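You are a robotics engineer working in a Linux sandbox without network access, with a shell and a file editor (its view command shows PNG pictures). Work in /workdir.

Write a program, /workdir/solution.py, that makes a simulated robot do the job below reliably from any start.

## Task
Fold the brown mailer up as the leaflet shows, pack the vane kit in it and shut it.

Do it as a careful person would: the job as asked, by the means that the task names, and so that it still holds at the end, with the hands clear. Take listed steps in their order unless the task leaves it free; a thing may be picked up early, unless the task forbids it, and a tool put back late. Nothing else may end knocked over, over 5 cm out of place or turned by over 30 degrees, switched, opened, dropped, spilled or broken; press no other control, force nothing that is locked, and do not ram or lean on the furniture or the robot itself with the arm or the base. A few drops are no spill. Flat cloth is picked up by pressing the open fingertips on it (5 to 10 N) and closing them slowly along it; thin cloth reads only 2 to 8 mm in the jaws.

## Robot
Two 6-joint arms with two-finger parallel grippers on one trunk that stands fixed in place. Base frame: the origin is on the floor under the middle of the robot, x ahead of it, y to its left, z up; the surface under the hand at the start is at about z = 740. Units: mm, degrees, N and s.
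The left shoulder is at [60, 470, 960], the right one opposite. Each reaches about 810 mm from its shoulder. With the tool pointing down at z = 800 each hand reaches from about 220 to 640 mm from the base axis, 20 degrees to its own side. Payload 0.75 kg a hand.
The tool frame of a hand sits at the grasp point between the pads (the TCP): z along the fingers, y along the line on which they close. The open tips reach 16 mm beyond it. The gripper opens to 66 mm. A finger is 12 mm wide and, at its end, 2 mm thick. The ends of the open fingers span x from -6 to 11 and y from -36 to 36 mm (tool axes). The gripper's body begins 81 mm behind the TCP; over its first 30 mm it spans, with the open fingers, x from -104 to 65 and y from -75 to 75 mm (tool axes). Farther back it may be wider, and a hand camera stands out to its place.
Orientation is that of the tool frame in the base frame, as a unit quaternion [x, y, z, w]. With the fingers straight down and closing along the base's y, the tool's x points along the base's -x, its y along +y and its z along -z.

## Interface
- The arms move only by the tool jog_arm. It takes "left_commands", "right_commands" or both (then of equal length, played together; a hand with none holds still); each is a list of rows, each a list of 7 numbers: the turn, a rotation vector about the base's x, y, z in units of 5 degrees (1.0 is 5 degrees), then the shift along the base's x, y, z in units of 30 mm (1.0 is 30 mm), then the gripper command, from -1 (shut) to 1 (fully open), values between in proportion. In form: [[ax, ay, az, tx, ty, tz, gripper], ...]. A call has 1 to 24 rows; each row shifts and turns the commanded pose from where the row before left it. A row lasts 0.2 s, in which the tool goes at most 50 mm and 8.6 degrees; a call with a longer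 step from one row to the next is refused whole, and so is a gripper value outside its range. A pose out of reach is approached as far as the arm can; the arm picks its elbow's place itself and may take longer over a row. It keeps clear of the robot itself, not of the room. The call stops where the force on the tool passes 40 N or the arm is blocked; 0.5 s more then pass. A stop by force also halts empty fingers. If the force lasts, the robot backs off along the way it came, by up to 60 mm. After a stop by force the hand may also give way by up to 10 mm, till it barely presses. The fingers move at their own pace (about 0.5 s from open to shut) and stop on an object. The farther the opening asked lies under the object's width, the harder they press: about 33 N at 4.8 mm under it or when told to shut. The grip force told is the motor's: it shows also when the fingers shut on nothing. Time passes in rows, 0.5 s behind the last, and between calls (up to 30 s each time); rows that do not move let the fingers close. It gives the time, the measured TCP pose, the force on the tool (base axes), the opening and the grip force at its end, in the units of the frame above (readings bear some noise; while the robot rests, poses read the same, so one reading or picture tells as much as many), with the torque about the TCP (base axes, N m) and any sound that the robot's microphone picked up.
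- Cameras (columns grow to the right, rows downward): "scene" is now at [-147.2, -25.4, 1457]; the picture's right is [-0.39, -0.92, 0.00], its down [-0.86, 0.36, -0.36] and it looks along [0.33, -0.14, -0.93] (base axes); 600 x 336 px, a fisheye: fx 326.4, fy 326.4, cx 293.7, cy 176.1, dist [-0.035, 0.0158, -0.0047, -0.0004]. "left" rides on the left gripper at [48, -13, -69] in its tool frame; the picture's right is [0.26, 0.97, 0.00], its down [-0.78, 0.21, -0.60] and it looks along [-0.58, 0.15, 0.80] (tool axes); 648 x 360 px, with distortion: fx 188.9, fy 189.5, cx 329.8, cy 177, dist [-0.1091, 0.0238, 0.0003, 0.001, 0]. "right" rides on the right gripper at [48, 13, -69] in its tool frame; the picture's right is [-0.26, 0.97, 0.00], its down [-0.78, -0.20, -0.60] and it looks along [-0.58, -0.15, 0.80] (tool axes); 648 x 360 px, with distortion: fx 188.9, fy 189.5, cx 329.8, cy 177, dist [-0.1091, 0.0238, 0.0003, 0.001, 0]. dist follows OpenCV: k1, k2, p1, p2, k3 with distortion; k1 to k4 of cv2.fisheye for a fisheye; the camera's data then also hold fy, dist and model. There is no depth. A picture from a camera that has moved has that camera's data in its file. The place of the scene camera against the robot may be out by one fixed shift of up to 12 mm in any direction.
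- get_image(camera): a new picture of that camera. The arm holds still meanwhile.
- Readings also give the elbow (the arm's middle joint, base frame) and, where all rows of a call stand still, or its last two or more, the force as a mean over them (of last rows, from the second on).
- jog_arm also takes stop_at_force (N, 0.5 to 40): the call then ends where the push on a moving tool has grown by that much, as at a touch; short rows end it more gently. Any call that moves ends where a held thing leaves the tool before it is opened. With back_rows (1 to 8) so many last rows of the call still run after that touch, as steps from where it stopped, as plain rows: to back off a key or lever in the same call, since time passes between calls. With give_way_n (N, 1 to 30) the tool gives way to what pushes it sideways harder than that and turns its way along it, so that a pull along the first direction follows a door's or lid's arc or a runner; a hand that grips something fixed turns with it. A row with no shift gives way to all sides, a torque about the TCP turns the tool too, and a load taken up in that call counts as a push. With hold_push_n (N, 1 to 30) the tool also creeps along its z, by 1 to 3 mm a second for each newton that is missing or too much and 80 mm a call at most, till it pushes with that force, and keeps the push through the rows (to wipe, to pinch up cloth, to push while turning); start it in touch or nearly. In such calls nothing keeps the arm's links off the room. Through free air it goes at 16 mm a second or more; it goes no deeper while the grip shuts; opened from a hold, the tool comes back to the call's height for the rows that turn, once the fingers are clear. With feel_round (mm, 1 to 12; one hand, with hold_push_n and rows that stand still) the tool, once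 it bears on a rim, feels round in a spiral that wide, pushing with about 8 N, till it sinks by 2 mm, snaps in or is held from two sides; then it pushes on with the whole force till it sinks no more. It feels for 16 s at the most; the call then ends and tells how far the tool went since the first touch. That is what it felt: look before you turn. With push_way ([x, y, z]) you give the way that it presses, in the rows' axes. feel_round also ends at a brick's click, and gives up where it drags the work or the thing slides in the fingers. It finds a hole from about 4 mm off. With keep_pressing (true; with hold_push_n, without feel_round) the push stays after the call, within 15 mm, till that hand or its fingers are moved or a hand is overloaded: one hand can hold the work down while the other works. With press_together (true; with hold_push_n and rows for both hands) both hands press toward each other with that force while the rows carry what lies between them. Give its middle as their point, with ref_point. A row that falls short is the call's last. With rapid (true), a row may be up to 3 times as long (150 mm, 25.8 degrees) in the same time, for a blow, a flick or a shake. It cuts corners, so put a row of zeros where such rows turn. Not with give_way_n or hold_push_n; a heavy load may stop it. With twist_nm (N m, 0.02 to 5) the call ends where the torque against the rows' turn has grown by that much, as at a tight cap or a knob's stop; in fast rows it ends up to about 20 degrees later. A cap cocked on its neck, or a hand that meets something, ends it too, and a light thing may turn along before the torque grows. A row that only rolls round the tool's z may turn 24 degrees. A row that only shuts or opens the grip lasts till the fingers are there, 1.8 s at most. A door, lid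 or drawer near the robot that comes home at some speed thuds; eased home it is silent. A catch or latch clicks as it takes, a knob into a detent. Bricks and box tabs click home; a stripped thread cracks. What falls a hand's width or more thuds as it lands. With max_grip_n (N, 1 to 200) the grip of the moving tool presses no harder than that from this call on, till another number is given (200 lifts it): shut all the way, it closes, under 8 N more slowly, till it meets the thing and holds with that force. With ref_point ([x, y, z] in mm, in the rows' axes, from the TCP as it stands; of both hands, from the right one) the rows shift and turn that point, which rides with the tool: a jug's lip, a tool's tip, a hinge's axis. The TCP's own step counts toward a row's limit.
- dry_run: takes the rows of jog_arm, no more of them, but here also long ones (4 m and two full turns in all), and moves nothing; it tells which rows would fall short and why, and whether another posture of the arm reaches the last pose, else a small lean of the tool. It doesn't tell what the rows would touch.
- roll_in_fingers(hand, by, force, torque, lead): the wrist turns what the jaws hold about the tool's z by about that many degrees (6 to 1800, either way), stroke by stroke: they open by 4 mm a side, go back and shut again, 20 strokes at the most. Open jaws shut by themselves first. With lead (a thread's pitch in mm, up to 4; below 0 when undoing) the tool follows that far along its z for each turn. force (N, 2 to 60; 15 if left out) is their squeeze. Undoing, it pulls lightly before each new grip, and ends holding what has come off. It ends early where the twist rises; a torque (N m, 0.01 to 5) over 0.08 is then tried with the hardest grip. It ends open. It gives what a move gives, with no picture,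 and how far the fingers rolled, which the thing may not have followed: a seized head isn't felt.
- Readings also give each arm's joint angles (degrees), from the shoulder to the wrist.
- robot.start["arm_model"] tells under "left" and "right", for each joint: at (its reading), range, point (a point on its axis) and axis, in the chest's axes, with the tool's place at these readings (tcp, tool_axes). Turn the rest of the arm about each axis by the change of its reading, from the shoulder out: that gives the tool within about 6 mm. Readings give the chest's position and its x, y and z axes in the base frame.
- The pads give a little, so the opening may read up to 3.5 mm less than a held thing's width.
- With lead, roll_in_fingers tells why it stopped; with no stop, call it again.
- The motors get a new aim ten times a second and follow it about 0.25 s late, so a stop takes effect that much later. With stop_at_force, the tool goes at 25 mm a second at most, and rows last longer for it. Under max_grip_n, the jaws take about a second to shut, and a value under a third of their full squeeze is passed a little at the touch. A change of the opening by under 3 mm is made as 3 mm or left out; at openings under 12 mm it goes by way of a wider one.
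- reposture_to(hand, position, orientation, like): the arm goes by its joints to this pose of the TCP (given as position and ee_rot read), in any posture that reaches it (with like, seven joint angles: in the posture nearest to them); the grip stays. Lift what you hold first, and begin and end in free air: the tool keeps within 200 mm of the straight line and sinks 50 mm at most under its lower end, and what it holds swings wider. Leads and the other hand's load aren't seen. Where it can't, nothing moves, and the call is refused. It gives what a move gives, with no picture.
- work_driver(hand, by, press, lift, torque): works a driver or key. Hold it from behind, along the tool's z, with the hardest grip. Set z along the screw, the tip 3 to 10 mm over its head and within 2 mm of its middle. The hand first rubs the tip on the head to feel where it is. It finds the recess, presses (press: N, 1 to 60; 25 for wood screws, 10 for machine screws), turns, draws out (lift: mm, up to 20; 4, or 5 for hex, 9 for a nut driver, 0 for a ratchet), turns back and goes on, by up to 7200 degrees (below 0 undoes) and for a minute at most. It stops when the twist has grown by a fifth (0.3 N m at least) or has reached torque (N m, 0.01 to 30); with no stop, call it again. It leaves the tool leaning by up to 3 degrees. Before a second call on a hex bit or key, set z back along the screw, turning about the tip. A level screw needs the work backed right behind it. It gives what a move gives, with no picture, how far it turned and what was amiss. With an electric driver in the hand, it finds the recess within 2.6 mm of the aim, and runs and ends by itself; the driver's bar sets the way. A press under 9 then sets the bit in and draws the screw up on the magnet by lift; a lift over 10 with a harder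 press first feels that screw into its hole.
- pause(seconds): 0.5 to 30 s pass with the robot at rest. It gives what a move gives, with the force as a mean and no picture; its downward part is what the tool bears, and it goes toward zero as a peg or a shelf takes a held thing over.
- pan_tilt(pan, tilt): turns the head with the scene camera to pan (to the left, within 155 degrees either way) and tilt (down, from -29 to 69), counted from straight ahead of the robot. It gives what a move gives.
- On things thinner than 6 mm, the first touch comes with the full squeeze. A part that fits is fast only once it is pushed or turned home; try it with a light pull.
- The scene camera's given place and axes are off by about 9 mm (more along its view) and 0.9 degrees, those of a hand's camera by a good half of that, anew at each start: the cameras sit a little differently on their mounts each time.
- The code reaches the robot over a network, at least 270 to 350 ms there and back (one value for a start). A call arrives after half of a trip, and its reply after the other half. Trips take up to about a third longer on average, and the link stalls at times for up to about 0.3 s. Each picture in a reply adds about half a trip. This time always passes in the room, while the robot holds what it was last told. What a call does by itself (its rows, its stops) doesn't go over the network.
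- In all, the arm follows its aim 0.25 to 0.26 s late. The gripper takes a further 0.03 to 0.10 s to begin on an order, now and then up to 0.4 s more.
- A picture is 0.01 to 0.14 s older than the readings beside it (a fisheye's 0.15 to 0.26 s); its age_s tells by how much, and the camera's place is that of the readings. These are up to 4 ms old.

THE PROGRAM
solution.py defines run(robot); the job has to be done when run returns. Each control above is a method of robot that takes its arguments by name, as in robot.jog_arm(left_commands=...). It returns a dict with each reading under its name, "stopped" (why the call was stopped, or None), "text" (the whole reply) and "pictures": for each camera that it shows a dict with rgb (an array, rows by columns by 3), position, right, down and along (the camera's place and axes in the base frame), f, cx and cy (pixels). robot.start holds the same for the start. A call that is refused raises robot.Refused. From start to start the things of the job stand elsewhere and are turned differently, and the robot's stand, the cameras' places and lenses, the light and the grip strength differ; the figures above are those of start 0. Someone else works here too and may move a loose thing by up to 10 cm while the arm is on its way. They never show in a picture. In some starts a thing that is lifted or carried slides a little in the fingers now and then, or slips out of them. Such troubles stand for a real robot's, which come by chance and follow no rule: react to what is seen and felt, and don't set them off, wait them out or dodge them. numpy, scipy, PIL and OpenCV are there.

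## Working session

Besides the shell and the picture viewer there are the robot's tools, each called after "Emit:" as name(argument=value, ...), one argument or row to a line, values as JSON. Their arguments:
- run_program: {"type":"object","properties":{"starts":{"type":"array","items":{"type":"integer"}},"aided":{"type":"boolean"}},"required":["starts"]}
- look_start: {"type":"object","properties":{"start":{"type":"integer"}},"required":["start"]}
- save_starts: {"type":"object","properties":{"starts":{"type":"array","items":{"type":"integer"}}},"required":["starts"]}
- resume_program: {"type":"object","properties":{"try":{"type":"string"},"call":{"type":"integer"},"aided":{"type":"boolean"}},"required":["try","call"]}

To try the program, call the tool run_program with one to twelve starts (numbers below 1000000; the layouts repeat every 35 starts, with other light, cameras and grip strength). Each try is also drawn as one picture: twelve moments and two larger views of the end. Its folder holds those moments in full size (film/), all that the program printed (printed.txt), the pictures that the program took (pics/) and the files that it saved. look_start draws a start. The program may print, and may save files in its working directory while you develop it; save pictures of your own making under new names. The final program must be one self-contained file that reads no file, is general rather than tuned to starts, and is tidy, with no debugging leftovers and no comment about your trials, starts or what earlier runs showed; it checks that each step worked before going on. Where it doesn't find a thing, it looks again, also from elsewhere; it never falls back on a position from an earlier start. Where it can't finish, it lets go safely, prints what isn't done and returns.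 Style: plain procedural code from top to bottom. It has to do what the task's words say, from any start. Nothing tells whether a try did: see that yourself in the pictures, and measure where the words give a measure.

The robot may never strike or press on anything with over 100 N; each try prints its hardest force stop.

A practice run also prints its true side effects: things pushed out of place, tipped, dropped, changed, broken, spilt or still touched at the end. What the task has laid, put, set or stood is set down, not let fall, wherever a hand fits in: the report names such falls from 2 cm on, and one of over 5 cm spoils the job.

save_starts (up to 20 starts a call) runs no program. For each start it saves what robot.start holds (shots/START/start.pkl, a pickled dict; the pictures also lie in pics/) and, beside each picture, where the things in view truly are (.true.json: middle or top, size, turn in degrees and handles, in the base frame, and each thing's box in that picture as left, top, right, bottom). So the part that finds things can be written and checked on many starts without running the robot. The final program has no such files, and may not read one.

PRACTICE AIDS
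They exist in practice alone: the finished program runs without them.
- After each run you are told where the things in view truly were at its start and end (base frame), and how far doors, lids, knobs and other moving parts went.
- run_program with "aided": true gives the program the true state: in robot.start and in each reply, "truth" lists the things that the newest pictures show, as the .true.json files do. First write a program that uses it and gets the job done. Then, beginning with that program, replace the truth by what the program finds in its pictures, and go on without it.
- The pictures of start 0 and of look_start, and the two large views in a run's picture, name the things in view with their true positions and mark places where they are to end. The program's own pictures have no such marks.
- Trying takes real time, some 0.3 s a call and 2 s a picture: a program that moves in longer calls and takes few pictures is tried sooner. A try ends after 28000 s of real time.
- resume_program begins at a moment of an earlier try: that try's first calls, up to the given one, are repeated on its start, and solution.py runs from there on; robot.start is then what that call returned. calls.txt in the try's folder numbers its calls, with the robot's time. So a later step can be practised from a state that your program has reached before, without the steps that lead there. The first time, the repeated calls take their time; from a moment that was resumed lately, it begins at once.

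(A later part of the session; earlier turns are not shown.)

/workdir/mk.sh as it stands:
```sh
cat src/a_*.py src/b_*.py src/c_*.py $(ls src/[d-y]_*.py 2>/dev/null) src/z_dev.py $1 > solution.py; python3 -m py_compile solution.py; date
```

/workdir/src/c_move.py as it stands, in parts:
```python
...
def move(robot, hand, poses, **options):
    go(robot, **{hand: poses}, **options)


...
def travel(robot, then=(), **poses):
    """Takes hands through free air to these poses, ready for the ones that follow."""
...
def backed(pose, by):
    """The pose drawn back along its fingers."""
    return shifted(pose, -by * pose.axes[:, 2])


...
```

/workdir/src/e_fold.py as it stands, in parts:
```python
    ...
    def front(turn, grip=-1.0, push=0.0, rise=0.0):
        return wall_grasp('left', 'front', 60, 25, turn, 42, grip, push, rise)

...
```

```bash
cd /workdir && cat src/c_move.py src/d_prep.py
```

```text
# ---------------------------------------------------------------- moving
# A pose tells where the middle between the fingertips truly is, in the base frame, with the tool's axes, the grip
# and the force to push with. Each joint is sent ahead of its goal by its friction, in the way that it turns.

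STIFFNESS = np.array([2.3, 3.0, 4.5, 1.0, 1.8, 0.7])
UP = np.array([0.0, 0.0, 1.0])
OPENING = 66.0

Pose = namedtuple('Pose', 'place axes grip push', defaults=(None, np.zeros(3)))


class Trouble(Exception):
    pass


def axes(heading, tilt=0.0, roll=0.0, lean=0.0):
    """Tool axes: the fingers point tilt degrees off straight down toward heading, and lean degrees to the left of it.
    With no roll they close across the heading and the camera looks along it."""
    return rz(heading) @ rx(lean) @ ry(-tilt) @ rz(roll) @ np.diag([-1.0, 1, -1])


def pose_of(hand, q):
    p, R = forward(hand, q + S['x'][JOINTS[hand]])
    return Pose(p + R @ TIP, R)


def tip_pose(hand):
    return pose_of(hand, joints(hand))


def goal_pose(hand):
    return pose_of(hand, S['goal'][hand])._replace(grip=S['grip'][hand], push=S['push'][hand])


def joints_for(hand, pose, near=None):
    return inverse(hand, pose.place - pose.axes @ TIP, pose.axes, near) - S['x'][JOINTS[hand]]


def between(a, b, t):
    return Pose(a.place + (b.place - a.place) * t, rotmat(rotvec(b.axes @ a.axes.T) * t) @ a.axes)


def shifted(pose, by):
    return pose._replace(place=pose.place + by)


def bend_for(hand, q, force):
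    """How far each joint has to be sent past its place for the fingertips to push with this force."""
    if not np.any(force):
        return np.zeros(6)
    levers = np.array([pose_of(hand, q + 0.01 * e).place - pose_of(hand, q).place for e in np.eye(6)])
    return levers / np.radians(0.01) / 1000 @ force / STIFFNESS


def go(robot, left=None, right=None, step=25.0, rest=0, **options):
    """Takes one hand or both through their poses, in step with each other, by at most step mm a row."""
    paths = {h: [goal_pose(h)] + list(p) for h, p in zip(HANDS, (left, right)) if p}
    length = max(len(p) for p in paths.values())
    commands = {h: [] for h in paths}
    for i in range(1, length):
        legs = {h: (p[min(i, len(p)) - 1], p[min(i, len(p) - 1)]) for h, p in paths.items()}
        count = max(max(np.linalg.norm(b.place - a.place) / step, np.linalg.norm(b.push - a.push) / 5,
                        np.linalg.norm(rotvec(b.axes @ a.axes.T)) / min(7.5, 0.7 * step)) for a, b in legs.values())
        count = max(1, int(np.ceil(count - 0.05)))
        shares = np.arange(1, count + 1) / count
        if i == length - 1 and step > 12:
            shares = np.r_[shares[:-1], 1 - 0.3 / count, 1]
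        grips = dict(S['grip'])
        for t in shares:
            moves = {}
            for h, (a, b) in legs.items():
                q = joints_for(h, between(a, b, t), S['goal'][h])
                S['lead'][h] = np.clip(S['lead'][h] + (q - S['goal'][h]) / 0.12, -1, 1)
                S['goal'][h], S['push'][h] = q, a.push + (b.push - a.push) * t
                if b.grip is not None:
                    S['grip'][h] = grips[h] + (b.grip - grips[h]) * t
                S['sent'][h] = q - (S['trail'][h] * turning(h)).sum(0) + bend_for(h, q, S['push'][h])
                aim = forward(h, S['sent'][h])
                moves[h] = np.r_[rotvec(aim[1] @ S['aim'][h][1].T) / 5, (aim[0] - S['aim'][h][0]) / 30]
                S['aim'][h] = aim
            parts = max(int(max(np.linalg.norm(m[:3]) / 1.7, np.linalg.norm(m[3:]) / 1.65)) + 1 for m in moves.values())
            for h in paths:
                commands[h] += [[*(moves[h] / parts).tolist(), float(S['grip'][h])]] * parts
    for h in paths:
        commands[h] += [[0.0] * 6 + [float(S['grip'][h])]] * rest
    total = len(next(iter(commands.values())))
    size = int(np.ceil(total / np.ceil(total / 24)))
    for i in range(0, total, size):
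        S['reply'] = robot.jog_arm(**{h + '_commands': c[i:i + size] for h, c in commands.items()}, **options)
        fault = S['reply']['stopped'] or next((line for line in S['reply']['text'].splitlines() if 'out of reach' in line), None)
        if fault:
            for h in paths:
                rest_where_it_is(h)
            raise Trouble(str(fault))
    for h in paths:
        if step > 12 and not np.any(S['push'][h]):
            learn_friction(h, 0.4)


def rest_where_it_is(hand):
    S['aim'][hand] = reading(hand)
    S['goal'][hand] = S['sent'][hand] = joints(hand)
    S['lead'][hand], S['push'][hand] = np.zeros(6), np.zeros(3)


def turning(hand):
    """For each joint, how far it has last turned backward and forward, as shares of one."""
    return (1 + np.outer([-1, 1], S['lead'][hand])) / 2


def learn_friction(hand, gain):
    """After a move through free air, what each joint trails its command by tells its friction and sag."""
    news = np.clip(joints(hand) - S['sent'][hand] - S['trail'][hand], -1.2, 1.2)
    S['trail'][hand] = S['trail'][hand] + gain * news * (turning(hand) > 0.95)


def move(robot, hand, poses, **options):
    go(robot, **{hand: poses}, **options)


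def settle(robot, hand, within=2.2, tries=2):
    """Works off what a hand in free air is away from its goal by."""
    goal = goal_pose(hand)
    for _ in range(tries):
        if np.linalg.norm(tip_pose(hand).place - goal.place) < within:
            return
        learn_friction(hand, 1.0)
        S['goal'][hand] = joints(hand)
        move(robot, hand, [goal], step=5)


def posture_for(hand, poses):
    """Joint angles at the first pose, with the wrist bent the way that leaves its joints room through all of them."""
    choices = []
    for flip in (1, -1):
        q = joints_for(hand, poses[0])
        way = [np.r_[q[:3], wrap(q[3:] * [1, flip, 1] + np.array([90, 0, 90]) * (1 - flip))]]
        for a, b in zip(poses, poses[1:]):
            for t in (0.25, 0.5, 0.75, 1):
                way.append(joints_for(hand, between(a, b, t), way[-1]))
        room = ([175, 115, 175] - np.abs(np.array(way)[:, 3:] - [0, 10, 0])).min()
        choices.append((min(room, 10), way[0][4] * S['goal'][hand][4] > 0, flip, way[0]))
    return max(choices)[-1]


def reposture(robot, hand, q):
    p, R = forward(hand, q)
    try:
        S['reply'] = robot.reposture_to(hand=hand, position=p.tolist(), orientation=Rotation.from_matrix(R).as_quat().tolist(),
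                                        like=np.insert(q * SENSE[hand], 2, 0).tolist())
    except robot.Refused as refusal:
        raise Trouble(str(refusal))
    rest_where_it_is(hand)
    if S['reply']['stopped']:
        raise Trouble(S['reply']['stopped'])
    S['aim'][hand], S['goal'][hand], S['sent'][hand] = (p, R), q, q


def swing(hand, pose, end):
    """A way to a pose along which the joints turn evenly, so that none of them meets its end."""
    start, first = S['goal'][hand], goal_pose(hand)
    count = int(max(np.abs(end - start).max() / 7.0, np.linalg.norm(pose.place - first.place) / 35)) + 1
    way = [pose_of(hand, start + (end - start) * t)._replace(place=first.place + (pose.place - first.place) * t)
           for t in np.arange(1, count) / count]
    return [p._replace(grip=pose.grip) for p in way] + [pose]


def travel(robot, then=(), **poses):
    """Takes hands through free air to these poses, ready for the ones that follow."""
    ways = {}
    for hand, pose in poses.items():
        end = posture_for(hand, [pose, *then])
        if end[4] * S['goal'][hand][4] < 0:
            reposture(robot, hand, end)
        ways[hand] = swing(hand, pose, end)
    go(robot, **ways, step=40)


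def backed(pose, by):
    """The pose drawn back along its fingers."""
    return shifted(pose, -by * pose.axes[:, 2])


def at(x, y, z, heading=0.0, tilt=0.0, roll=0.0, lean=0.0, grip=None, push=(0, 0, 0), finger=(0, 0, 0)):
    """A pose in the mailer's axes. With finger, the point meant lies that far along the jaws toward the given side."""
    origin, turn = mailer_pose()
    R = axes(heading, tilt, roll, lean)
    offset = R[:, 1] * np.sign(R[:, 1] @ finger) * np.linalg.norm(finger)
    return Pose(origin + turn @ ([x, y, z] - offset), turn @ R, grip, turn @ push)


# ---------------------------------------------------------------- looking, pressing, sliding

FIRST_PLACE = np.array([350.0, -40.0, -30.0])
WORK_PLACE = np.array([378.0, 0.0, -90.0])
KIT_PLACE = np.array([470.0, -330.0])


def home(hand):
    return Pose(np.array([330.0, 310.0 * SIDE[hand], TABLE + 230]), axes(-30 * SIDE[hand]), 1.0)


def go_home(robot, *hands):
    """Lifts the hands straight up out of the work, then takes them aside."""
    hands = hands or HANDS
    rise = {h: goal_pose(h)._replace(push=np.zeros(3)) for h in hands}
    go(robot, **{h: [p, shifted(p, UP * np.clip(TABLE + 130 - p.place[2], 0, 110))] for h, p in rise.items()}, step=30)
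    travel(robot, **{h: home(h) for h in hands})


def survey(robot):
    """Finds the mailer with the head's camera, wherever it has got to."""
    for pan, tilt in ((0, 50), (20, 55), (-20, 55), (0, 50)):
        if S.get('head') != (pan, tilt):
            S['reply'], S['head'] = robot.pan_tilt(pan=pan, tilt=tilt), (pan, tilt)
        pic = take(robot, 'scene')
        may_have_moved(8, 3)
        if track(pic) > 0.65 or (find_mailer(pic) > 0.35 and track(pic) > 0.55):
            return pic
    raise Trouble('the mailer is not to be seen')


def calibrate(robot):
    """Looks at the mailer from several postures, which tells each arm's errors."""
    for x, y, z, heading, tilt, roll in ((370, 170, 190, 50, 0, 0), (280, 150, 120, 60, 10, -50), (400, 160, 100, 90, 30, 80)):
        travel(robot, **{h: Pose(np.array([x, y * s, TABLE + z]), axes(-heading * s, tilt, roll * s), 1.0) for h, s in SIDE.items()})
        for hand in HANDS:
            pic = take(robot, hand)
            if hand not in S.setdefault('mounted', set()) and find_mount(pic):
                S['mounted'].add(hand)
            track(pic)


def press(robot, force, **poses):
    """Lowers hands from just above these poses until they bear on what is there with this force."""
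    go(robot, **{h: [shifted(p, 10 * UP)] for h, p in poses.items()})
    free = {h: S['reply'][h + '_ft_force'][2] for h in poses}
    go(robot, **{h: [p, p._replace(push=-0.4 * force * UP)] for h, p in poses.items()}, step=5)
    for _ in range(3):
        short = {h: force - S['reply'][h + '_ft_force'][2] for h in poses}
        if max(np.abs(list(short.values()))) < 4:
            return
        go(robot, **{h: [p._replace(push=S['push'][h] - 0.7 * short[h] * UP)] for h, p in poses.items()}, step=5)


def fingertip(hand, place):
    """Shut fingers on a place, leaning toward their shoulder as far as the reach needs."""
    way = place - shoulder(hand)
    tilt = np.clip((np.hypot(*way[:2]) - 480) / 4.5, 5, 45)
    return Pose(place, axes(np.degrees(np.arctan2(way[1], way[0])), tilt), -1.0)


def slide(robot, **ways):
    """Presses fingertips on the first places of their ways and draws what lies under them along."""
    ways = {h: [fingertip(h, p) for p in way] for h, way in ways.items()}
    press(robot, 15, **{h: way[0] for h, way in ways.items()})
    go(robot, **{h: [p._replace(push=S['push'][h] + 4 * unit(p.place - before.place)) for before, p in zip(way, way[1:])]
                 for h, way in ways.items()}, step=12)
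    ends = {h: way[-1]._replace(place=tip_pose(h).place) for h, way in ways.items()}
    go(robot, **{h: [p, shifted(p, 30 * UP)] for h, p in ends.items()}, step=12)


def look_for_kit(robot):
    """Finds the kit on the table, with the head's camera or else with a hand's."""
    views = [None, ('right', 330, -150), ('right', 480, -200), ('right', 300, -330), ('left', 380, 130)]
    for view in views:
        if view:
            hand, x, y = view
            travel(robot, **{hand: Pose(np.array([x, y, TABLE + 240.0]), axes(-60 * SIDE[hand]), 1.0)})
        kit = find_kit(take(robot, view[0] if view else 'scene'))
        if kit is not None:
            return kit
    raise Trouble('the vane kit is not to be seen')


def clear_table(robot):
    """Slides the kit aside, out of the way of the blank and the hands."""
    for _ in range(5):
        kit = look_for_kit(robot)
        if np.linalg.norm(kit[:2] - KIT_PLACE) < 40:
            return
        above = fingertip('right', np.r_[kit[:2], TABLE + 90])
        travel(robot, right=above._replace(grip=1.0))
        near = find_kit(take(robot, 'right'))
        if near is not None and np.linalg.norm(near[:2] - kit[:2]) < 45:
            move(robot, 'right', [fingertip('right', np.r_[near[:2], TABLE + 60])])
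            way = np.linspace(near[:2], KIT_PLACE, 6)
            slide(robot, right=[np.r_[p, TABLE + KIT[2] + 2] for p in way])
        go_home(robot, 'right')
    raise Trouble('the vane kit could not be moved aside')


def stroke(start, end):
    """The ways of one or two fingertips that take the blank from one place and turn to another, or None."""
    spots = [(s * x, y) for s in (-1, 1) for x, y in ((172, 0), (115, 0), (55, -78), (45, 155), (55, 78), (0, 0))]
    ways = [np.array([np.r_[p[:2], TABLE + CARD + 1] + rz(p[2]) @ [*spot, 0] for p in np.linspace(start, end, 7)])
            for spot in spots]
    far = {h: [np.hypot(*(w - shoulder(h))[:, :2].T).max() if w[:, 0].min() > 255 else 1e3 for w in ways] for h in HANDS}
    if abs(end[2] - start[2]) < 0.1:
        hand = min(HANDS, key=lambda h: far[h][-1])
        return {hand: ways[-1 if far[hand][-1] < 560 else np.argmin(far[hand])]}
    pairs = [((a - b)[:, 1].min(), i, j) for i, a in enumerate(ways) for j, b in enumerate(ways)
             if far['left'][i] < 600 and far['right'][j] < 600]
    apart, i, j = max(pairs, default=(0, 0, 0))
    return {'left': ways[i], 'right': ways[j]} if apart > 150 else None


def square_up(robot, place):
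    """Slides and turns the blank to where both hands reach all its panels."""
    for _ in range(10):
        survey(robot)
        start = S['x'][PLACE].copy()
        off = np.r_[place[:2] - start[:2], wrap(place[2] - start[2])]
        say(robot, f'off {off}')
        if np.hypot(*off[:2]) < 10 and abs(off[2]) < 4:
            return
        turn = np.clip(off[2], -50, 50) if abs(off[2]) > 2.5 and np.hypot(*off[:2]) < 130 else 0
        end = start + [*off[:2], turn]
        ways = stroke(start, end) or stroke(start, start + [*off[:2], 0])
        travel(robot, **{h: fingertip(h, way[0] + 60 * UP) for h, way in ways.items()})
        slide(robot, **ways)
        S['x'][PLACE] = end if len(ways) == 2 else start + [*off[:2], 0]
        may_have_moved(10, 4)
        go_home(robot, *ways)
    raise Trouble('the blank could not be brought square')
```

```bash
cd /workdir && cat src/e_fold.py src/z_dev.py e14.py e7.py fake.py tr.py
```

```text
# ---------------------------------------------------------------- folding the front and the back

SPRING_BACK = 31.0


def grip_for(opening):
    return opening / OPENING * 2 - 1


def inward(hand):
    """The heading of a hand that reaches in from its own side of the mailer."""
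    return 90.0 - 90.0 * SIDE[hand]


def lift_off(robot, hand, back=60, rise=30):
    """Takes the push off a hand and draws it away."""
    pose = goal_pose(hand)._replace(push=np.zeros(3))
    move(robot, hand, [pose, backed(pose, 15)], step=12)
    move(robot, hand, [shifted(backed(pose, back), rise * UP)])


def wall_grasp(hand, name, x, radius, turn, tilt, grip=-1.0, push=0.0, rise=0.0):
    """A pose with the front or back wall between the fingers; the base may rise from the back crease."""
    side = 1 if name == 'back' else -1
    origin, frame = mailer_pose()
    wall = rx(side * (turn - 90) - rise)
    point = [-SIDE[hand] * x, 52.5, CARD / 2] + rx(-rise) @ [0, 52.5 * (side - 1), 0] + wall @ [0, 0, radius]
    return Pose(origin + frame @ point, frame @ wall @ axes(inward(hand), tilt), grip, -push * UP)


def pry_pose(tip, force=0.0, grip=None, gap=0.0, opening=OPENING):
    """The right hand with one fingertip on the base and the other at the front wall's edge, tipped over the first."""
    origin, frame = mailer_pose()
    inner = np.array([55, opening - 105.4 - gap, CARD])
    return Pose(origin + frame @ (inner - rx(-tip)[:, 1] * opening / 2), frame @ rx(-tip) @ axes(180), grip, -force * UP)


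def pry_front(robot):
    """Raises the front wall off the table. One fingertip bears on the base, the other pinches the wall's edge
    against it and takes it up by friction while the hand tips over. Tells whether the wall is still held."""
    def lowest_tip():
        now = tip_pose('right')
        return now.place[2] - abs(now.axes[2, 1]) * OPENING / 2

    travel(robot, then=[pry_pose(0), pry_pose(30)], right=shifted(pry_pose(0, grip=1.0), 60 * UP))
    may_have_moved(3, 1)
    track(take(robot, 'right'))
    beside, against = [shifted(pry_pose(-7, gap=gap), 5.3 * UP) for gap in (6, -3)]
    move(robot, 'right', [shifted(beside, 10 * UP)])
    settle(robot, 'right')
    move(robot, 'right', [beside, beside._replace(push=-2 * UP), against._replace(push=-3 * UP), against._replace(push=-5 * UP)], step=4)
    on_table = lowest_tip()
    S['x'][PLACE][:2] += mailer_pose()[1][:2, 1] * 2
    say(robot, f'against', hand='right')
    move(robot, 'right', [shifted(pry_pose(-2), 2 * UP), pry_pose(3), pry_pose(3, 5)], step=4)
    level = -1.6 - np.degrees((lowest_tip() - on_table - CARD) / OPENING)
    move(robot, 'right', [pry_pose(level, 5), pry_pose(level, 9)], step=3)
    say(robot, f'level {level:.1f} {on_table:.1f}', hand='right')
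    move(robot, 'right', [pry_pose(level, 9, grip_for(56), opening=64)], rest=5, max_grip_n=9)
    say(robot, f"shut {S['reply']['right_gripper_width']} {S['reply']['right_gripper_force']}", hand='right')
    move(robot, 'right', [pry_pose(level + 0.8, 9, opening=64)], rest=3)
    say(robot, f"shut {S['reply']['right_gripper_width']} {S['reply']['right_gripper_force']}", hand='right')
    move(robot, 'right', [pry_pose(tip, 9, opening=64) for tip in np.linspace(level + 3, 28, 7)], step=6)
    say(robot, f"up {S['reply']['right_gripper_width']} {S['reply']['right_gripper_force']}", S['watch'], hand='right')
    return S['reply']['right_gripper_force'] > 3


def raise_walls(robot):
    """The left hand takes the front wall over. It tips the base up while the right hand holds the back wall down,
    which bends the back crease; then it folds the front wall."""
    def front(turn, grip=-1.0, push=0.0, rise=0.0):
        return wall_grasp('left', 'front', 60, 25, turn, 42, grip, push, rise)

    up = [front(62 - 0.35 * rise, push=2, rise=rise) for rise in np.linspace(0, 76, 8)]
    over = [front(turn, push=4) for turn in np.linspace(62, 90 + SPRING_BACK, 7)]
    expect('front', 32, 3)
    round = shifted(front(60, 1.0), mailer_pose()[1] @ [0, -5, 1])
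    travel(robot, then=up + over, left=backed(round, 45))
    move(robot, 'left', [round], step=15)
    say(robot, 'round', S['watch'], hand='left')
    move(robot, 'right', [pry_pose(28, 7, 1.0)], rest=2, max_grip_n=200)
    move(robot, 'left', [front(60, 0.3), front(60, -0.3), front(60)], rest=3, step=4)
    say(robot, f"shut {S['reply']['left_gripper_width']}", S['watch'], hand='left')
    lift_off(robot, 'right', 60, 20)
    say(robot, f"off", S['watch'], hand='right')
    holder = at(55, 70, CARD + 2, 180, 35, -90, 30, grip=-1.0)
    travel(robot, then=[holder], right=shifted(holder, 60 * UP))
    press(robot, 18, right=holder)
    say(robot, 'held', S['watch'], hand='right')
    S['lying'] = 'back'
    expect('back', 76, 3)
    move(robot, 'left', up, step=12)
    say(robot, 'up', S['watch'], hand='left')
    S['reply'] = robot.pause(seconds=8)
    say(robot, 'up', S['watch'], hand='left')
    move(robot, 'left', up[:3:-1], step=15)
    lift_off(robot, 'right', 30, 30)
    go_home(robot, 'right')
    S['lying'] = 'base'
    expect('back', 72 - SPRING_BACK, 6)
    move(robot, 'left', up[3::-1], step=15)
    say(robot, 'down', S['watch'], hand='left')
    move(robot, 'left', over, step=10)
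    say(robot, 'over', S['watch'], hand='left')
    for _ in range(3):
        S['reply'] = robot.pause(seconds=4)
        say(robot, f"over {S['reply']['left_torque']}", S['watch'], hand='left')
    expect('front', 86, 6)
    move(robot, 'left', [front(88, push=2), front(88), front(88, -0.2)], step=10, rest=2)
    say(robot, 'open', S['watch'], hand='left')
    lift_off(robot, 'left')
    may_have_moved(6, 3)


def bend_wall(robot, name, degrees):
    """Takes the front or back wall by its right ear and turns it about its crease, with the base against the table."""
    def grasp(turn, grip=-1.0, push=0.0):
        return wall_grasp('right', name, 95, 20, turn, 43, grip, push)

    first = np.clip(angle(name), 60, 90)
    travel(robot, then=[grasp(first), grasp(degrees)], right=shifted(backed(grasp(first, 0.6), 70), 20 * UP))
    may_have_moved(2, 1)
    print(track(take(robot, 'right')))
    move(robot, 'right', [backed(grasp(first, 0.6), 60), grasp(first, 0.6)], step=15)
    say(robot, 'round', S['watch'], hand='right')
    move(robot, 'right', [grasp(first)], rest=3)
    say(robot, f"shut {S['reply']['right_gripper_width']}", S['watch'], hand='right')
    move(robot, 'right', [grasp(t, push=4) for t in np.linspace(first, degrees, 6)], step=8)
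    S['reply'] = robot.pause(seconds=10)
    say(robot, f'bent {degrees}', S['watch'], hand='right')
    last = degrees - SPRING_BACK - 2
    expect(name, last, 6)
    move(robot, 'right', [grasp(last, push=2), grasp(last), grasp(last, -0.3)], step=8, rest=2)
    lift_off(robot, 'right', 70, 10)
    say(robot, 'left', S['watch'], hand='right')

import pickle, copy, glob
class Log:
    def __init__(s,robot):
        s.r=robot; s.start=robot.start; s.Refused=robot.Refused; s.log=[('start',{},s.strip(robot.start))]; s.tag=''; s.n=0; s.truth={}; s.note(robot.start)
    def note(s,r):
        if 'truth' in r: s.truth=s.truth|{t['name'].replace('brown mailer ','').replace('wall top','top').replace(' wall','').replace('lid wing','wing').replace(' flap',''):t for t in r['truth']}
    def strip(s,r):
        d={k:v for k,v in r.items() if k!='pictures'}
        d['pictures']={c:{k:(v if k!='rgb' else cv2.imencode('.png',v[:,:,::-1])[1]) for k,v in p.items()} for c,p in r.get('pictures',{}).items()}
        return d
    def __getattr__(s,n):
        def f(**k):
            st=copy.deepcopy({a:b for a,b in S.items() if a!='reply'})
            if s.log: s.log[-1][2]['after']=st
            r=getattr(s.r,n)(**k); d=s.strip(r); d['tag']=s.tag; s.n+=1; d['n']=s.n; d['S']=st; s.log.append((n,k,d)); s.note(r); return r
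        return f
    def save(s):
        s.log[-1][2]['after']=copy.deepcopy({a:b for a,b in S.items() if a!='reply'})
        pickle.dump(s.log,open('log.pkl','wb'))
np.set_printoptions(precision=1,suppress=True,linewidth=170)
def resume(robot,run,call):
    L=pickle.load(open(sorted(glob.glob(f'/workdir/runs/{run:03d}_*' if isinstance(run,int) else '/workdir/runs/'+run))[-1]+'/log.pkl','rb'))
    i=[j for j,e in enumerate(L) if e[2].get('n')==call][0]
    S['lying']='base'; S.update(L[i][2]['after']); S.update({k:v for k,v in L[i][2]['S'].items() if k in ('aim','goal','lead','grip','push','sent')}); S['reply']=[e[2] for e in L[:i+1] if 'left_position' in e[2]][-1]
    robot.log=[e for e in L[:i+1]]; robot.n=call
    for e in robot.log: e[2]['pictures']={}
def local(hand):
    o,R=mailer_pose(); return R.T@(tip_pose(hand)[0]-o)
def say(robot,msg='',names=(),hand=None):
    T=robot.truth; m=T.get('brown mailer')
    s=f'[{robot.n}] {msg} '+' '.join(f"{n}={T[n]['now']:.0f}" for n in names if n in T)
    if m: s+=" M%.0f,%.0f,%.0f,%.0f"%(*m['centre'][:2],m['yaw'],m['tilt'])
    if hand: s+=f" tip{local(hand)} lag{mailer_pose()[1].T@(tip_pose(hand)[0]-goal_pose(hand)[0])} F{S['reply'][hand+'_ft_force']}"
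    print(s)
def run(robot):
    robot=Log(robot)
    try: main(robot)
    except Trouble as e: print('TROUBLE',e)
    finally: robot.save()
def cheat(robot):
    for n in CREASES:
        if n in robot.truth: expect(n,robot.truth[n]['now'],1.0)
WIDTH=0
def main(robot):
    resume(robot,"033_start9",77); W=S['watch']=['front','back','lid']
    if not pry_front(robot) and robot.n: return
    raise_walls(robot)
    go_home(robot); take(robot,'scene'); cheat(robot); survey(robot); say(robot,f"{S['x'][PLACE]} {angle('front'):.1f} {angle('back'):.1f} {angle('lid'):.1f}",['front','back','lid'])
    if angle('back')<25: return
    S['watch']=['back','right back ear']
    bend_wall(robot,'back',122); go_home(robot,'right')
    take(robot,'scene'); cheat(robot); survey(robot); say(robot,f"{S['x'][PLACE]} {angle('front'):.1f} {angle('back'):.1f} {angle('lid'):.1f}",['front','back','lid'])
def main(robot):
    start_state(robot); S['x'][PLACE]=WORK_PLACE
    go_home(robot); survey(robot); say(robot,f"found {S['x'][PLACE]}")
    calibrate(robot); say(robot,f"cal {S['x'][PLACE]}"); go_home(robot)
    clear_table(robot); say(robot,'kit '+str(robot.truth.get('vane kit',{}).get('centre')))
    square_up(robot)
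    calibrate(robot); go_home(robot); survey(robot); say(robot,f"cal {S['x'][PLACE]} {S['x'][:12]} t={S['reply']['time_s']}")
    rng=np.random.default_rng(1)
    for i in range(8):
        hand=HANDS[i%2]; s=-SIDE[hand]
        p=at(s*rng.uniform(0,150),rng.uniform(-30,120),rng.uniform(30,60),heading=90+90*s,tilt=rng.uniform(25,45),roll=rng.choice([0,-90*s]),grip=1)
        travel(robot,then=[p],**{hand:shifted(p,60*UP)}); move(robot,hand,[p]); out=[]
        for k in range(4):
            out.append(tip_pose(hand).place-p.place); settle(robot,hand,0.5,1)
        print(hand,*out); go_home(robot,hand)
"""python3 fake.py eN.py [x0]: plays main() on a perfect robot, and lists the tightest spots between say() marks."""
import sys,glob
from clear import *
import clear
G=clear.__dict__
for f in sorted(glob.glob('/workdir/src/[d-y]_*.py')): exec(open(f).read(),G)
exec(open(sys.argv[1]).read(),G)
globals().update({k:v for k,v in G.items() if k not in globals()})
worst={}
def note(k,v,what=''):
    if v<worst.get(k,(1e9,))[0]: worst[k]=(v,what)
def inspect(moving):
    C={h:cloud(goal_pose(h),S['grip'][h]) for h in HANDS}
    M=mailer_cloud(dict(zip(CREASES,S['x'][ANGLES])),4.)
    M={n:v for n,v in M.items() if v[:,2].max()>746}
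    g=gaps({k:v[::2] for k,v in C['left'].items()},C['right'],40) if np.linalg.norm(goal_pose('left').place-goal_pose('right').place)<350 else []
    if g: note('hands',g[0][0],g[0][1]+'/'+g[0][2])
    for h in moving:
        q=S['goal'][h]; p,_=forward(h,q)
        note(h[0]+'.joint',min(175-abs(q[3]),175-abs(q[5]),126-q[4],q[4]+105,3*(70-q[1]),2*(q[2]-2)),str(q.round().astype(int)))
        note(h[0]+'.sing',abs(q[4])*1.5)
        for k,v in C[h].items():
            note(h[0]+'.chest',chest(v)+15,k)
            if k not in('tip','finger'): note(h[0]+'.table',v[:,2].min()-742+5,k)
        g=gaps({k:v[::2] for k,v in C[h].items() if k not in('tip','finger')},M,20)
        if g: note(h[0]+'.box',g[0][0]+5,g[0][1]+'/'+g[0][2])
def go(robot,left=None,right=None,step=25.,rest=0,**o):
    paths={h:[goal_pose(h)]+list(p) for h,p in zip(HANDS,(left,right)) if p}
    for i in range(1,max(len(p) for p in paths.values())):
        legs={h:(p[min(i,len(p))-1],p[min(i,len(p)-1)]) for h,p in paths.items()}
        n=1+int(max(max(np.linalg.norm(b.place-a.place)/20,np.linalg.norm(rotvec(b.axes@a.axes.T))/8) for a,b in legs.values()))
        for t in np.arange(1,n+1)/n:
            for h,(a,b) in legs.items():
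                want=between(a,b,t); S['goal'][h]=joints_for(h,want,S['goal'][h]); S['push'][h]=b.push
                if np.linalg.norm(goal_pose(h).place-want.place)>1: note(h[0]+'.reach',-1)
                if b.grip is not None: S['grip'][h]=b.grip if a.grip is None else a.grip+(b.grip-a.grip)*t
            inspect(paths)
    S['reply']=dict(S['reply'])
    for h in paths: S['reply'][h+'_ft_force']=-S['push'][h]*1.8; S['reply'][h+'_gripper_width']=max(33*(1+S['grip'][h]),G.get('WIDTH',0))
def reposture(robot,hand,q):
    a=S['goal'][hand].copy(); print('   reposture',hand,q.round())
    for t in np.linspace(0,1,12): S['goal'][hand]=a+(q-a)*t; inspect([hand])
    worst.pop(hand[0]+'.sing',None)
def say(robot,msg='',names=(),hand=None):
    s=' '.join(f'{k}={v:.0f}{w and ":"+w}' for k,(v,w) in worst.items() if v<(35 if k=='hands' else 20))
    if s: print(f'{msg[:20]:20s}',s)
    worst.clear()
def resume(robot,run,call,**ang):
    for h in HANDS: S['goal'][h]=joints_for(h,home(h))
    S['x'][PLACE]=eval(sys.argv[2]) if len(sys.argv)>2 else WORK_PLACE
    for k,v in G.get('FAKE',{}).items():
        for c in CREASES:
            if c==k or c.endswith(' '+k) and k not in('front','back'): expect(c,v,1)
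nop=lambda *a,**k: 1.0
class R:
    truth={}; n=0
    def __getattr__(s,n): return lambda **k: S['reply']
G.update(go=go,reposture=reposture,say=say,resume=resume,take=nop,track=nop,survey=nop,cheat=nop,settle=nop,square_up=nop,measure=nop,joints=lambda h:S['goal'][h],print=lambda *a:0)
G['main'](R()); say(None,'end')
import pickle,sys,glob
L=pickle.load(open(glob.glob(f'/workdir/runs/{int(sys.argv[1]):03d}_*')[0]+'/log.pkl','rb'))
a,b=int(sys.argv[2]),int(sys.argv[3]); names=sys.argv[4].split(',')
for n,k,d in L:
    if a<=d.get('n',0)<=b and 'truth' in d:
        T={t['name'].replace('brown mailer ','').replace('wall top','top').replace(' wall','').replace('lid wing','wing').replace(' flap',''):t for t in d['truth']}
        print(d['n'],n,d.get('time_s'),{x:T[x]['now'] for x in names if x in T},d.get('left_gripper_width'),d.get('right_gripper_width'),d.get('left_ft_force'),d.get('right_ft_force'),[l for l in d['text'].splitlines() if 'sound' in l or 'click' in l])
```

```bash
cd /workdir && cat clear.py && ls v | head -80 && ls runs && cat start0/pics/000_scene.true.json 2>/dev/null | head -60; ls start0/pics
```

```text
for f in ('a_kin','b_see','c_move'): exec(open(f'/workdir/src/{f}.py').read())
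from scipy.spatial import cKDTree
import pickle
np.set_printoptions(precision=0,suppress=True,linewidth=170)
def boot():
    class R: start=pickle.load(open('/workdir/shots/9/start.pkl','rb'))
    globals()['reposture']=lambda r,h,q: rest_where_it_is(h)
    start_state(R); S['x'][PLACE]=[320,0,-90]
def loft(a,b,step=4.):
    # a,b: (x0,x1,y0,y1,z)
    a,b=np.array(a,float),np.array(b,float); P=[]
    n=int(abs(a[4]-b[4])/step)+2
    for i,t in enumerate(np.linspace(0,1,n)):
        x0,x1,y0,y1,z=a+(b-a)*t
        X,Y=np.meshgrid(np.linspace(x0,x1,int(abs(x1-x0)/step)+2),np.linspace(y0,y1,int(abs(y1-y0)/step)+2))
        m=np.ones(X.shape,bool)
        if 0<i<n-1: m[1:-1,1:-1]=False
        P.append(np.c_[X[m],Y[m],np.full(m.sum(),z)])
    return np.concatenate(P)
def box(x0,x1,y0,y1,z0,z1,step=6): return loft((x0,x1,y0,y1,z0),(x0,x1,y0,y1,z1),step)
BODY={'rail':box(-35,35,-75,75,-81,-115),'motor':box(-30,30,-35,35,-115,-215),'cam':box(35,66,-28,28,-66,-105),'d405':box(-104,-35,-23,23,-95,-150)}
_c={}
def parts(w):
    w=round(w)
    if w not in _c:
        h=w/2; f=np.r_[loft((-1.8,8.4,h,h+2,16),(-23,21,h+4,h+28,-48),3),loft((-23,21,h+4,h+28,-48),(-30,30,h,h+30,-81))]
        f=np.r_[f,f*[1,-1,1]]
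        _c[w]=dict(tip=f[f[:,2]>-5],finger=f[f[:,2]<=-5],**BODY)
    return _c[w]
def cloud(pose,grip):
    w=33*(1+grip); return {k:(v-TIP)@pose.axes.T+pose.place for k,v in parts(w).items()}
def mailer_cloud(ang,step=3.):
    a=np.zeros(16)
    for k,v in ang.items():
        for i,c in enumerate(CREASES):
            if c==k or c.endswith(' '+k) and k not in('front','back'): a[i]=v
    fr=panel_frames(a,S['lying']); o,M=mailer_pose(); out={}
    for n,(_,_,_,ol) in PANELS.items():
        if n not in _c:
            ol=np.array(ol,np.float32); lo,hi=ol.min(0),ol.max(0)
            G=np.stack(np.meshgrid(np.linspace(lo[0],hi[0],int((hi[0]-lo[0])/step)+2),np.linspace(lo[1],hi[1],int((hi[1]-lo[1])/step)+2)),-1).reshape(-1,2)
            _c[n]=np.array([[*g,1.35] for g in G if cv2.pointPolygonTest(ol,(float(g[0]),float(g[1])),True)>-0.5])
        R,t=fr[n]; out[n]=(_c[n]@R.T+t)@M.T+o
    return out
def gaps(A,B,lim=10):
    r=[]
    for n,b in B.items():
        T=cKDTree(b)
        for k,a in A.items():
            d=T.query(a,distance_upper_bound=lim)[0].min()
            if d<lim: r.append((round(d),k,n))
    return sorted(r)
def chest(v): return (v[:,0]-np.clip(195-(v[:,2]-850)*0.3,165,195)).min()
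def okq(hand,pose):
    q=joints_for(hand,pose); p,_=forward(hand,q)
    return not(np.linalg.norm(p+pose.axes@TIP-pose.place)>1 or q[1]>64 or q[2]<20 or abs(q[3])>160 or abs(q[5])>160 or q[4]<12 or q[4]>120)
def search(hand,cands,grip,angs,others=(),top=6,skip=()):
    T=cKDTree(np.concatenate([v for a in angs for n,v in mailer_cloud(a).items() if n not in skip and v[:,2].max()>748]+[v for o in others for v in cloud(*o).values()]))
    r=[]
    for c in cands:
        pose=at(*c)
        if not okq(hand,pose): continue
        C=cloud(pose,grip); v=np.concatenate([x[::3] for k,x in C.items() if k!='tip'])
        r.append((round(min(T.query(np.r_[v,C['tip'][::3]],distance_upper_bound=30)[0].min(),chest(v)-5,v[:,2].min()-735,30)),c))
    r.sort(key=lambda t:-t[0])
    for d,c in r[:top]: print(d,c,joints_for(hand,at(*c)))
def check(tag,hand,pose,grip,angs=(),other=None,lim=8):
    q=joints_for(hand,pose); C=cloud(pose,grip); s=''
    p,_=forward(hand,q)
    if np.linalg.norm(p+pose.axes@TIP-pose.place)>1 or q[1]>68 or q[2]<8 or abs(q[3])>165 or abs(q[5])>165 or q[4]<12 or q[4]>120: s+=' JOINTS!'
    for k,v in C.items():
        if k!='tip' and v[:,2].min()<745: s+=f' {k}-table {v[:,2].min()-740:.0f}'
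        if chest(v)<8: s+=f' {k}-chest{chest(v):.0f}'
    for a in ([angs] if isinstance(angs,dict) else angs):
        s+=' '+' '.join(f'{k}/{n}:{d}' for d,k,n in gaps({k:v for k,v in C.items() if k!='tip'},mailer_cloud(a),lim)[:4])
    if other: s+=' | '+' '.join(f'{k}/{n}:{d}' for d,k,n in gaps(C,cloud(*other),20)[:3])
    print(tag,q,s)
def draw(items,ang,out=None):
    o,M=mailer_pose(); views=[]
    for ax in ((0,1,2,1),(0,2,1,-1),(1,2,0,1)):
        im=np.full((400,500,3),255,np.uint8); P=[];Cc=[]
        for v in mailer_cloud(ang).values(): P.append(v);Cc+=[(190,140,80)]*len(v)
        for i,(pose,grip) in enumerate(items):
            for k,v in cloud(pose,grip).items(): P.append(v);Cc+=[[(40,40,40),(40,40,160)][i%2] if k not in('cam','d405') else (0,150,0)]*len(v)
        P=(np.concatenate(P)-o)@M
        for j in np.argsort(P[:,ax[2]]*ax[3]):
            u,v=int(250+P[j,ax[0]]),int((250 if ax[1]==1 else 350)-P[j,ax[1]])
            if 0<=u<499 and 0<=v<399: im[v:v+2,u:u+2]=Cc[j]
        views.append(im)
    return np.hstack(views)
boot()
e_fold_old.py
flat.png
m.png
m2.png
poses5.pkl
topall.png
002_start1
004_start25
005_start10
006_start9
007_start9
008_start9
009_start9
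010_start9
011_start9
012_start9
013_start9
014_start9
015_start17
015_start9
016_start9
017_start9
018_start9
019_start9
020_start9
021_start9
022_start9
023_start9
024_start9
025_start9
026_start9
027_start9
028_start9
029_start9
030_start9
031_start9
032_start9
033_start9
034_start9
035_start9
036_start9
000_left.json
000_left.png
000_right.json
000_right.png
000_scene.json
000_scene.png
```

View /workdir/start0/pics/000_scene.png

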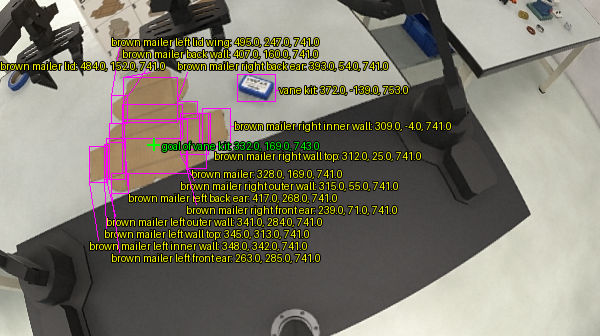

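```bash
cd /workdir && python3 - <<'E'
s=open('src/e_fold.py').read()
s=s.replace("""    travel(robot, then=up + over, left=backed(round, 45))
    move(robot, 'left', [round], step=15)""","""    travel(robot, then=up + over, left=backed(front(70, 1.0), 45))
    move(robot, 'left', [round], step=15)""")
open('src/e_fold.py','w').write(s)
E
python3 fake.py e14.py "[372,1,-92]"; sh mk.sh e14.py
```

```text
   reposture left [-50.  22. 131.  43. -22.   3.]
round                l.chest=2:rail
shut 0.0             l.chest=7:rail
up                   l.chest=10:rail
down                 l.chest=10:rail r.box=13:cam/right outer
over                 l.chest=10:rail
   reposture left [-31.  -6. 111.   0.  75.  -1.]
   reposture right [  21.   45.   79. -126.  -73.  100.]
round                r.box=18:rail/right wing
shut 0.0             r.box=18:rail/right wing
bent 122             r.box=18:rail/right wing
left                 r.box=17:d405/right wing
   reposture right [ 31.  -6. 111.   0.  75.   1.]
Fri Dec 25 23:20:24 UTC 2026
```

Emit:
resume_program(
  try="033_start9",
  call=77,
  aided=true,
)

```text
start 9: the program ran to its end; ended at 149 s after 9 calls; force stops 0; side effects: vk box is still touched; picture: runs/037_start9/film.png
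truly, at the start (base frame, mm): brown mailer middle [349.0, 27.0, 741.0], turned -67.0 degrees; vane kit middle [481.0, -197.0, 753.0], turned -141.0 degrees; brown mailer inside top [352.0, 29.0, 743.0], turned -67.0 degrees; brown mailer right front ear middle [319.0, -102.0, 741.0], turned to -0.0 degrees (shut 90.0, open 0.0); brown mailer left outer wall middle [304.0, 133.0, 741.0], turned to -0.0 degrees (shut 90.0, open 0.0); brown mailer left wall top middle [292.0, 160.0, 741.0], turned to 0.0 degrees (shut 90.0, open 0.0); brown mailer left back ear middle [378.0, 156.0, 741.0], turned to 0.0 degrees (shut 90.0, open 0.0); brown mailer left inner wall middle [281.0, 187.0, 741.0], turned to 0.0 degrees (shut 90.0, open 0.0); brown mailer right wall top middle [405.0, -106.0, 741.0], turned to 0.0 degrees (shut 90.0, open 0.0); brown mailer right inner wall middle [416.0, -133.0, 741.0], turned to 0.0 degrees (shut 90.0, open 0.0); brown mailer right outer wall middle [393.0, -79.0, 741.0], turned to -0.0 degrees (shut 90.0, open 0.0); brown mailer left front ear middle [235.0, 96.0, 741.0], turned to -0.0 degrees (shut 90.0, open 0.0); brown mailer back wall middle [422.0, 58.0, 741.0], turned to -0.0 degrees (shut 90.0, open 0.0); brown mailer front wall middle [276.0, -4.0, 741.0], turned to 0.0 degrees (shut 90.0, open 0.0); brown mailer left lid wing middle [456.0, 177.0, 741.0], turned to 0.0 degrees (shut 90.0, open 0.0); brown mailer right back ear middle [462.0, -42.0, 741.0], turned to 0.0 degrees (shut 90.0, open 0.0)
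truly, at the end (base frame, mm): brown mailer middle [375.0, 0.0, 741.0], turned -91.0 degrees; vane kit middle [476.0, -335.0, 753.0], turned -155.0 degrees; brown mailer inside top [379.0, -1.0, 743.0], turned -91.0 degrees; brown mailer front wall middle [296.0, 1.0, 742.0], turned to 0.9 degrees (shut 90.0, open 0.0); brown mailer right front ear middle [295.0, -107.0, 742.0], turned to 0.1 degrees (shut 90.0, open 0.0); brown mailer right outer wall middle [373.0, -115.0, 742.0], turned to 0.0 degrees (shut 90.0, open 0.0); brown mailer right wall top middle [372.0, -145.0, 742.0], turned to -0.1 degrees (shut 90.0, open 0.0); brown mailer right inner wall middle [372.0, -175.0, 742.0], turned to 0.1 degrees (shut 90.0, open 0.0); brown mailer back wall middle [454.0, -2.0, 742.0], turned to -0.0 degrees (shut 90.0, open 0.0); brown mailer right back ear middle [451.0, -109.0, 742.0], turned to 0.0 degrees (shut 90.0, open 0.0); brown mailer left front ear middle [299.0, 109.0, 742.0], turned to 0.0 degrees (shut 90.0, open 0.0); brown mailer left outer wall middle [377.0, 115.0, 742.0], turned to 0.0 degrees (shut 90.0, open 0.0); brown mailer left wall top middle [377.0, 144.0, 742.0], turned to -0.1 degrees (shut 90.0, open 0.0); brown mailer left back ear middle [454.0, 106.0, 742.0], turned to 0.0 degrees (shut 90.0, open 0.0); brown mailer right lid wing middle [530.0, -99.0, 742.0], turned to 0.0 degrees (shut 90.0, open 0.0); brown mailer lid middle [531.0, -3.0, 742.0], turned to 0.0 degrees (shut 90.0, open 0.0)
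truly, parts that move: brown mailer right front ear turns from 90 (shut) to 0 (open) degrees: -0 at the start, -0 to 0.1 on the way, 0.1 at the end; brown mailer left outer wall turns from 90 (shut) to 0 (open) degrees: -0 at the start, -0 to -0 on the way, 0 at the end; brown mailer left wall top turns from 90 (shut) to 0 (open) degrees: 0 at the start, -0.1 to 0 on the way, -0.1 at the end; brown mailer left back ear turns from 90 (shut) to 0 (open) degrees: 0 at the start, 0 to 0 on the way, 0 at the end; brown mailer left inner wall turns from 90 (shut) to 0 (open) degrees: 0 at the start, 0 to 0.1 on the way, 0.1 at the end; brown mailer right wall top turns from 90 (shut) to 0 (open) degrees: 0 at the start, -0.1 to 0 on the way, -0.1 at the end; brown mailer right inner wall turns from 90 (shut) to 0 (open) degrees: 0 at the start, 0 to 0.1 on the way, 0.1 at the end; brown mailer right outer wall turns from 90 (shut) to 0 (open) degrees: -0 at the start, -0 to -0 on the way, 0 at the end
[81] against  M372,1,-92,0 tip[ 54.7 -80.2   4.3] lag[-0.3 -9.   0.3] F[-9.5, -6.9, 13.0]
[83] level -2.2 740.8  M373,0,-91,0 tip[ 54.8 -73.1   4.5] lag[-0.2 -0.7  3.1] F[2.5, 2.2, 13.0]
[84] shut 55.6 0.6  M375,-1,-91,0 tip[ 56.3 -75.9   2.6] lag[ 1.3 -2.5  1.1] F[0.4, 1.1, 7.3]
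[85] shut 55.6 0.4  M375,-1,-91,0 tip[ 56.2 -75.8   3.2] lag[ 1.2 -2.4  1.3] F[-4.8, -5.9, 12.7]
[86] up 54.2 0.0 front=1 back=-0 lid=0 M375,0,-91,0 tip[ 55.5 -71.1  17.3] lag[ 0.5 -1.5 -0.4] F[-5.8, -6.6, 17.1]
```

```bash
cd /workdir && ls runs/035_start9 runs/037_start9; cat runs/035_start9/printed.txt; cat runs/034_start9/printed.txt | head -20; cat runs/036_start9/printed.txt | head -20; cat e13.py | head -60
```

```text
runs/035_start9:
calls.txt
film
film.png
log.pkl
pics
printed.txt
solution.py

runs/037_start9:
calls.txt
film
film.png
log.pkl
pics
printed.txt
solution.py
[83] level -1.8 [742.1 745.1]  M372,1,-92,0 tip[ 61.9 -78.1   3.5] lag[-0.1  0.9  1.9] F[3.7, 4.0, 11.3]
[84] shut 58.4 5.5  M370,1,-92,0 tip[ 62.9 -78.3   3.7] lag[0.9 0.7 2.1] F[2.8, 2.9, 9.1]
[85] shut 56.7 6.4  M370,1,-91,0 tip[ 63.3 -79.2   4.2] lag[ 1.3 -0.2  2.1] F[-2.2, -2.8, 12.0]
[86] up 49.7 6.0 front=57 back=-0 lid=-0 M370,1,-92,0 tip[ 61.8 -67.6  26.7] lag[-0.2 -0.3  1.4] F[-5.0, -3.1, 19.0]
[89] round front=57 back=-0 lid=-0 M370,1,-92,0 tip[-60.3 -63.9  20.1] lag[-0.3 -1.1 -0.7] F[-1.3, 2.1, 2.3]
[90] shut 2.4 front=57 back=-0 lid=-0 M371,0,-92,0 tip[-59.1 -62.8  19.4] lag[ 0.9  0.1 -1.4] F[-0.9, 3.6, 3.2]
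[96] held front=60 back=0 lid=0 M373,0,-91,0 tip[55.1 72.1  7.5] lag[0.1 2.1 2.8] F[-7.9, -8.0, 19.7]
[97] up front=39 back=74 lid=0 M412,2,-91,74 tip[-64.8  31.9 120.3] lag[-4.8 -3.2 -3.4] F[-7.7, 8.8, 5.4]
[103] down front=61 back=28 lid=-0 M368,-2,-92,0 tip[-59.3 -63.5  19.4] lag[ 0.7 -0.6 -1.4] F[1.3, -1.8, 3.5]
[104] over front=121 back=28 lid=-0 M371,-2,-91,0 tip[-59.8 -46.1  18.8] lag[ 0.2 -4.9 -1.4] F[-4.6, 3.4, 8.9]
[105] open front=64 back=28 lid=-0 M375,-3,-92,2 tip[-60.2 -55.3  20.5] lag[-0.2 -2.  -2.9] F[2.5, -2.4, -3.7]
[112] [374.9  -2.3 -93.1] 60.4 28.3 -0.1 front=62 back=28 lid=-0 M375,-2,-93,0
[83] level -1.9 [742.  745.1]  M372,1,-92,0 tip[ 61.4 -77.6   3.5] lag[-0.6  1.4  1.9] F[4.2, 5.3, 6.2]
[84] shut 44.1 6.5  M372,1,-92,0 tip[ 61.3 -83.3   4.2] lag[-0.7 -4.4  2.6] F[-2.4, 0.2, 5.6]
[83] level -1.9 [742.1 745.1]  M372,1,-92,0 tip[ 61.7 -77.9   3.4] lag[-0.3  1.1  1.8] F[5.2, 5.8, 9.2]
[84] shut 58.4 5.7  M369,0,-91,0 tip[ 62.8 -78.    3.6] lag[0.8 0.9 2. ] F[2.6, 2.9, 9.1]
[85] shut 56.3 8.8  M369,0,-91,0 tip[ 63.2 -79.1   4.2] lag[ 1.2 -0.1  2.1] F[-2.5, -4.6, 13.1]
[86] up 50.8 10.3 front=57 back=-0 lid=0 M369,0,-91,0 tip[ 61.6 -67.8  26.2] lag[-0.4 -0.5  0.9] F[-5.3, -3.1, 18.6]
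[89] round front=57 back=-0 lid=0 M369,0,-92,0 tip[-60.3 -64.   20.3] lag[-0.3 -1.2 -0.5] F[-0.3, 2.1, 2.5]
[90] shut 2.4 front=57 back=-0 lid=0 M370,0,-92,0 tip[-59.2 -64.   19.5] lag[ 0.8 -1.2 -1.3] F[-3.1, 5.9, 2.9]
TROUBLE stopped in row 5 (right hand): the held thing left the tool; the commanded pose is now the measured one
ROLL=90
def main(robot):
    resume(robot,"031_start9",86); W=S['watch']=['back','front']
    tip_up_base(robot); take(robot,'scene'); cheat(robot)
    if angle('back')<25: return
    fold_front(robot,118)
    go_home(robot); take(robot,'scene'); cheat(robot); survey(robot); say(robot,f"{S['x'][PLACE]} {angle('front'):.1f} {angle('back'):.1f} {angle('lid'):.1f}",['front','back','lid'])
    S['watch']=['back','right back ear']
    bend_wall(robot,'back',120); go_home(robot,'right')
    take(robot,'scene'); cheat(robot); survey(robot); say(robot,f"{S['x'][PLACE]} {angle('front'):.1f} {angle('back'):.1f} {angle('lid'):.1f}",['front','back','lid'])
```

```bash
cd /workdir && sed -n '/^def pry_pose/,/^def raise_walls/p' runs/035_start9/solution.py; sed -n '/^def pry_pose/,/^def raise_walls/p' runs/034_start9/solution.py | tail -25;  sed -n '/^def main/,$p' runs/036_start9/solution.py; sed -n '/^def pry_pose/,/^def bend_wall/p' runs/036_start9/solution.py | tail -60; cat runs/036_start9/printed.txt
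```

```text
def main(robot):
    resume(robot,"033_start9",77); W=S['watch']=['front','back','lid']
    if not pry_front(robot): return
    raise_walls(robot)
    go_home(robot); take(robot,'scene'); cheat(robot); survey(robot); say(robot,f"{S['x'][PLACE]} {angle('front'):.1f} {angle('back'):.1f} {angle('lid'):.1f}",['front','back','lid'])
    if angle('back')<25: return
    S['watch']=['back','right back ear']
    bend_wall(robot,'back',122); go_home(robot,'right')
    take(robot,'scene'); cheat(robot); survey(robot); say(robot,f"{S['x'][PLACE]} {angle('front'):.1f} {angle('back'):.1f} {angle('lid'):.1f}",['front','back','lid'])
[83] level -1.9 [742.1 745.1]  M372,1,-92,0 tip[ 61.7 -77.9   3.4] lag[-0.3  1.1  1.8] F[5.2, 5.8, 9.2]
[84] shut 58.4 5.7  M369,0,-91,0 tip[ 62.8 -78.    3.6] lag[0.8 0.9 2. ] F[2.6, 2.9, 9.1]
[85] shut 56.3 8.8  M369,0,-91,0 tip[ 63.2 -79.1   4.2] lag[ 1.2 -0.1  2.1] F[-2.5, -4.6, 13.1]
[86] up 50.8 10.3 front=57 back=-0 lid=0 M369,0,-91,0 tip[ 61.6 -67.8  26.2] lag[-0.4 -0.5  0.9] F[-5.3, -3.1, 18.6]
[89] round front=57 back=-0 lid=0 M369,0,-92,0 tip[-60.3 -64.   20.3] lag[-0.3 -1.2 -0.5] F[-0.3, 2.1, 2.5]
[90] shut 2.4 front=57 back=-0 lid=0 M370,0,-92,0 tip[-59.2 -64.   19.5] lag[ 0.8 -1.2 -1.3] F[-3.1, 5.9, 2.9]
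TROUBLE stopped in row 5 (right hand): the held thing left the tool; the commanded pose is now the measured one
```

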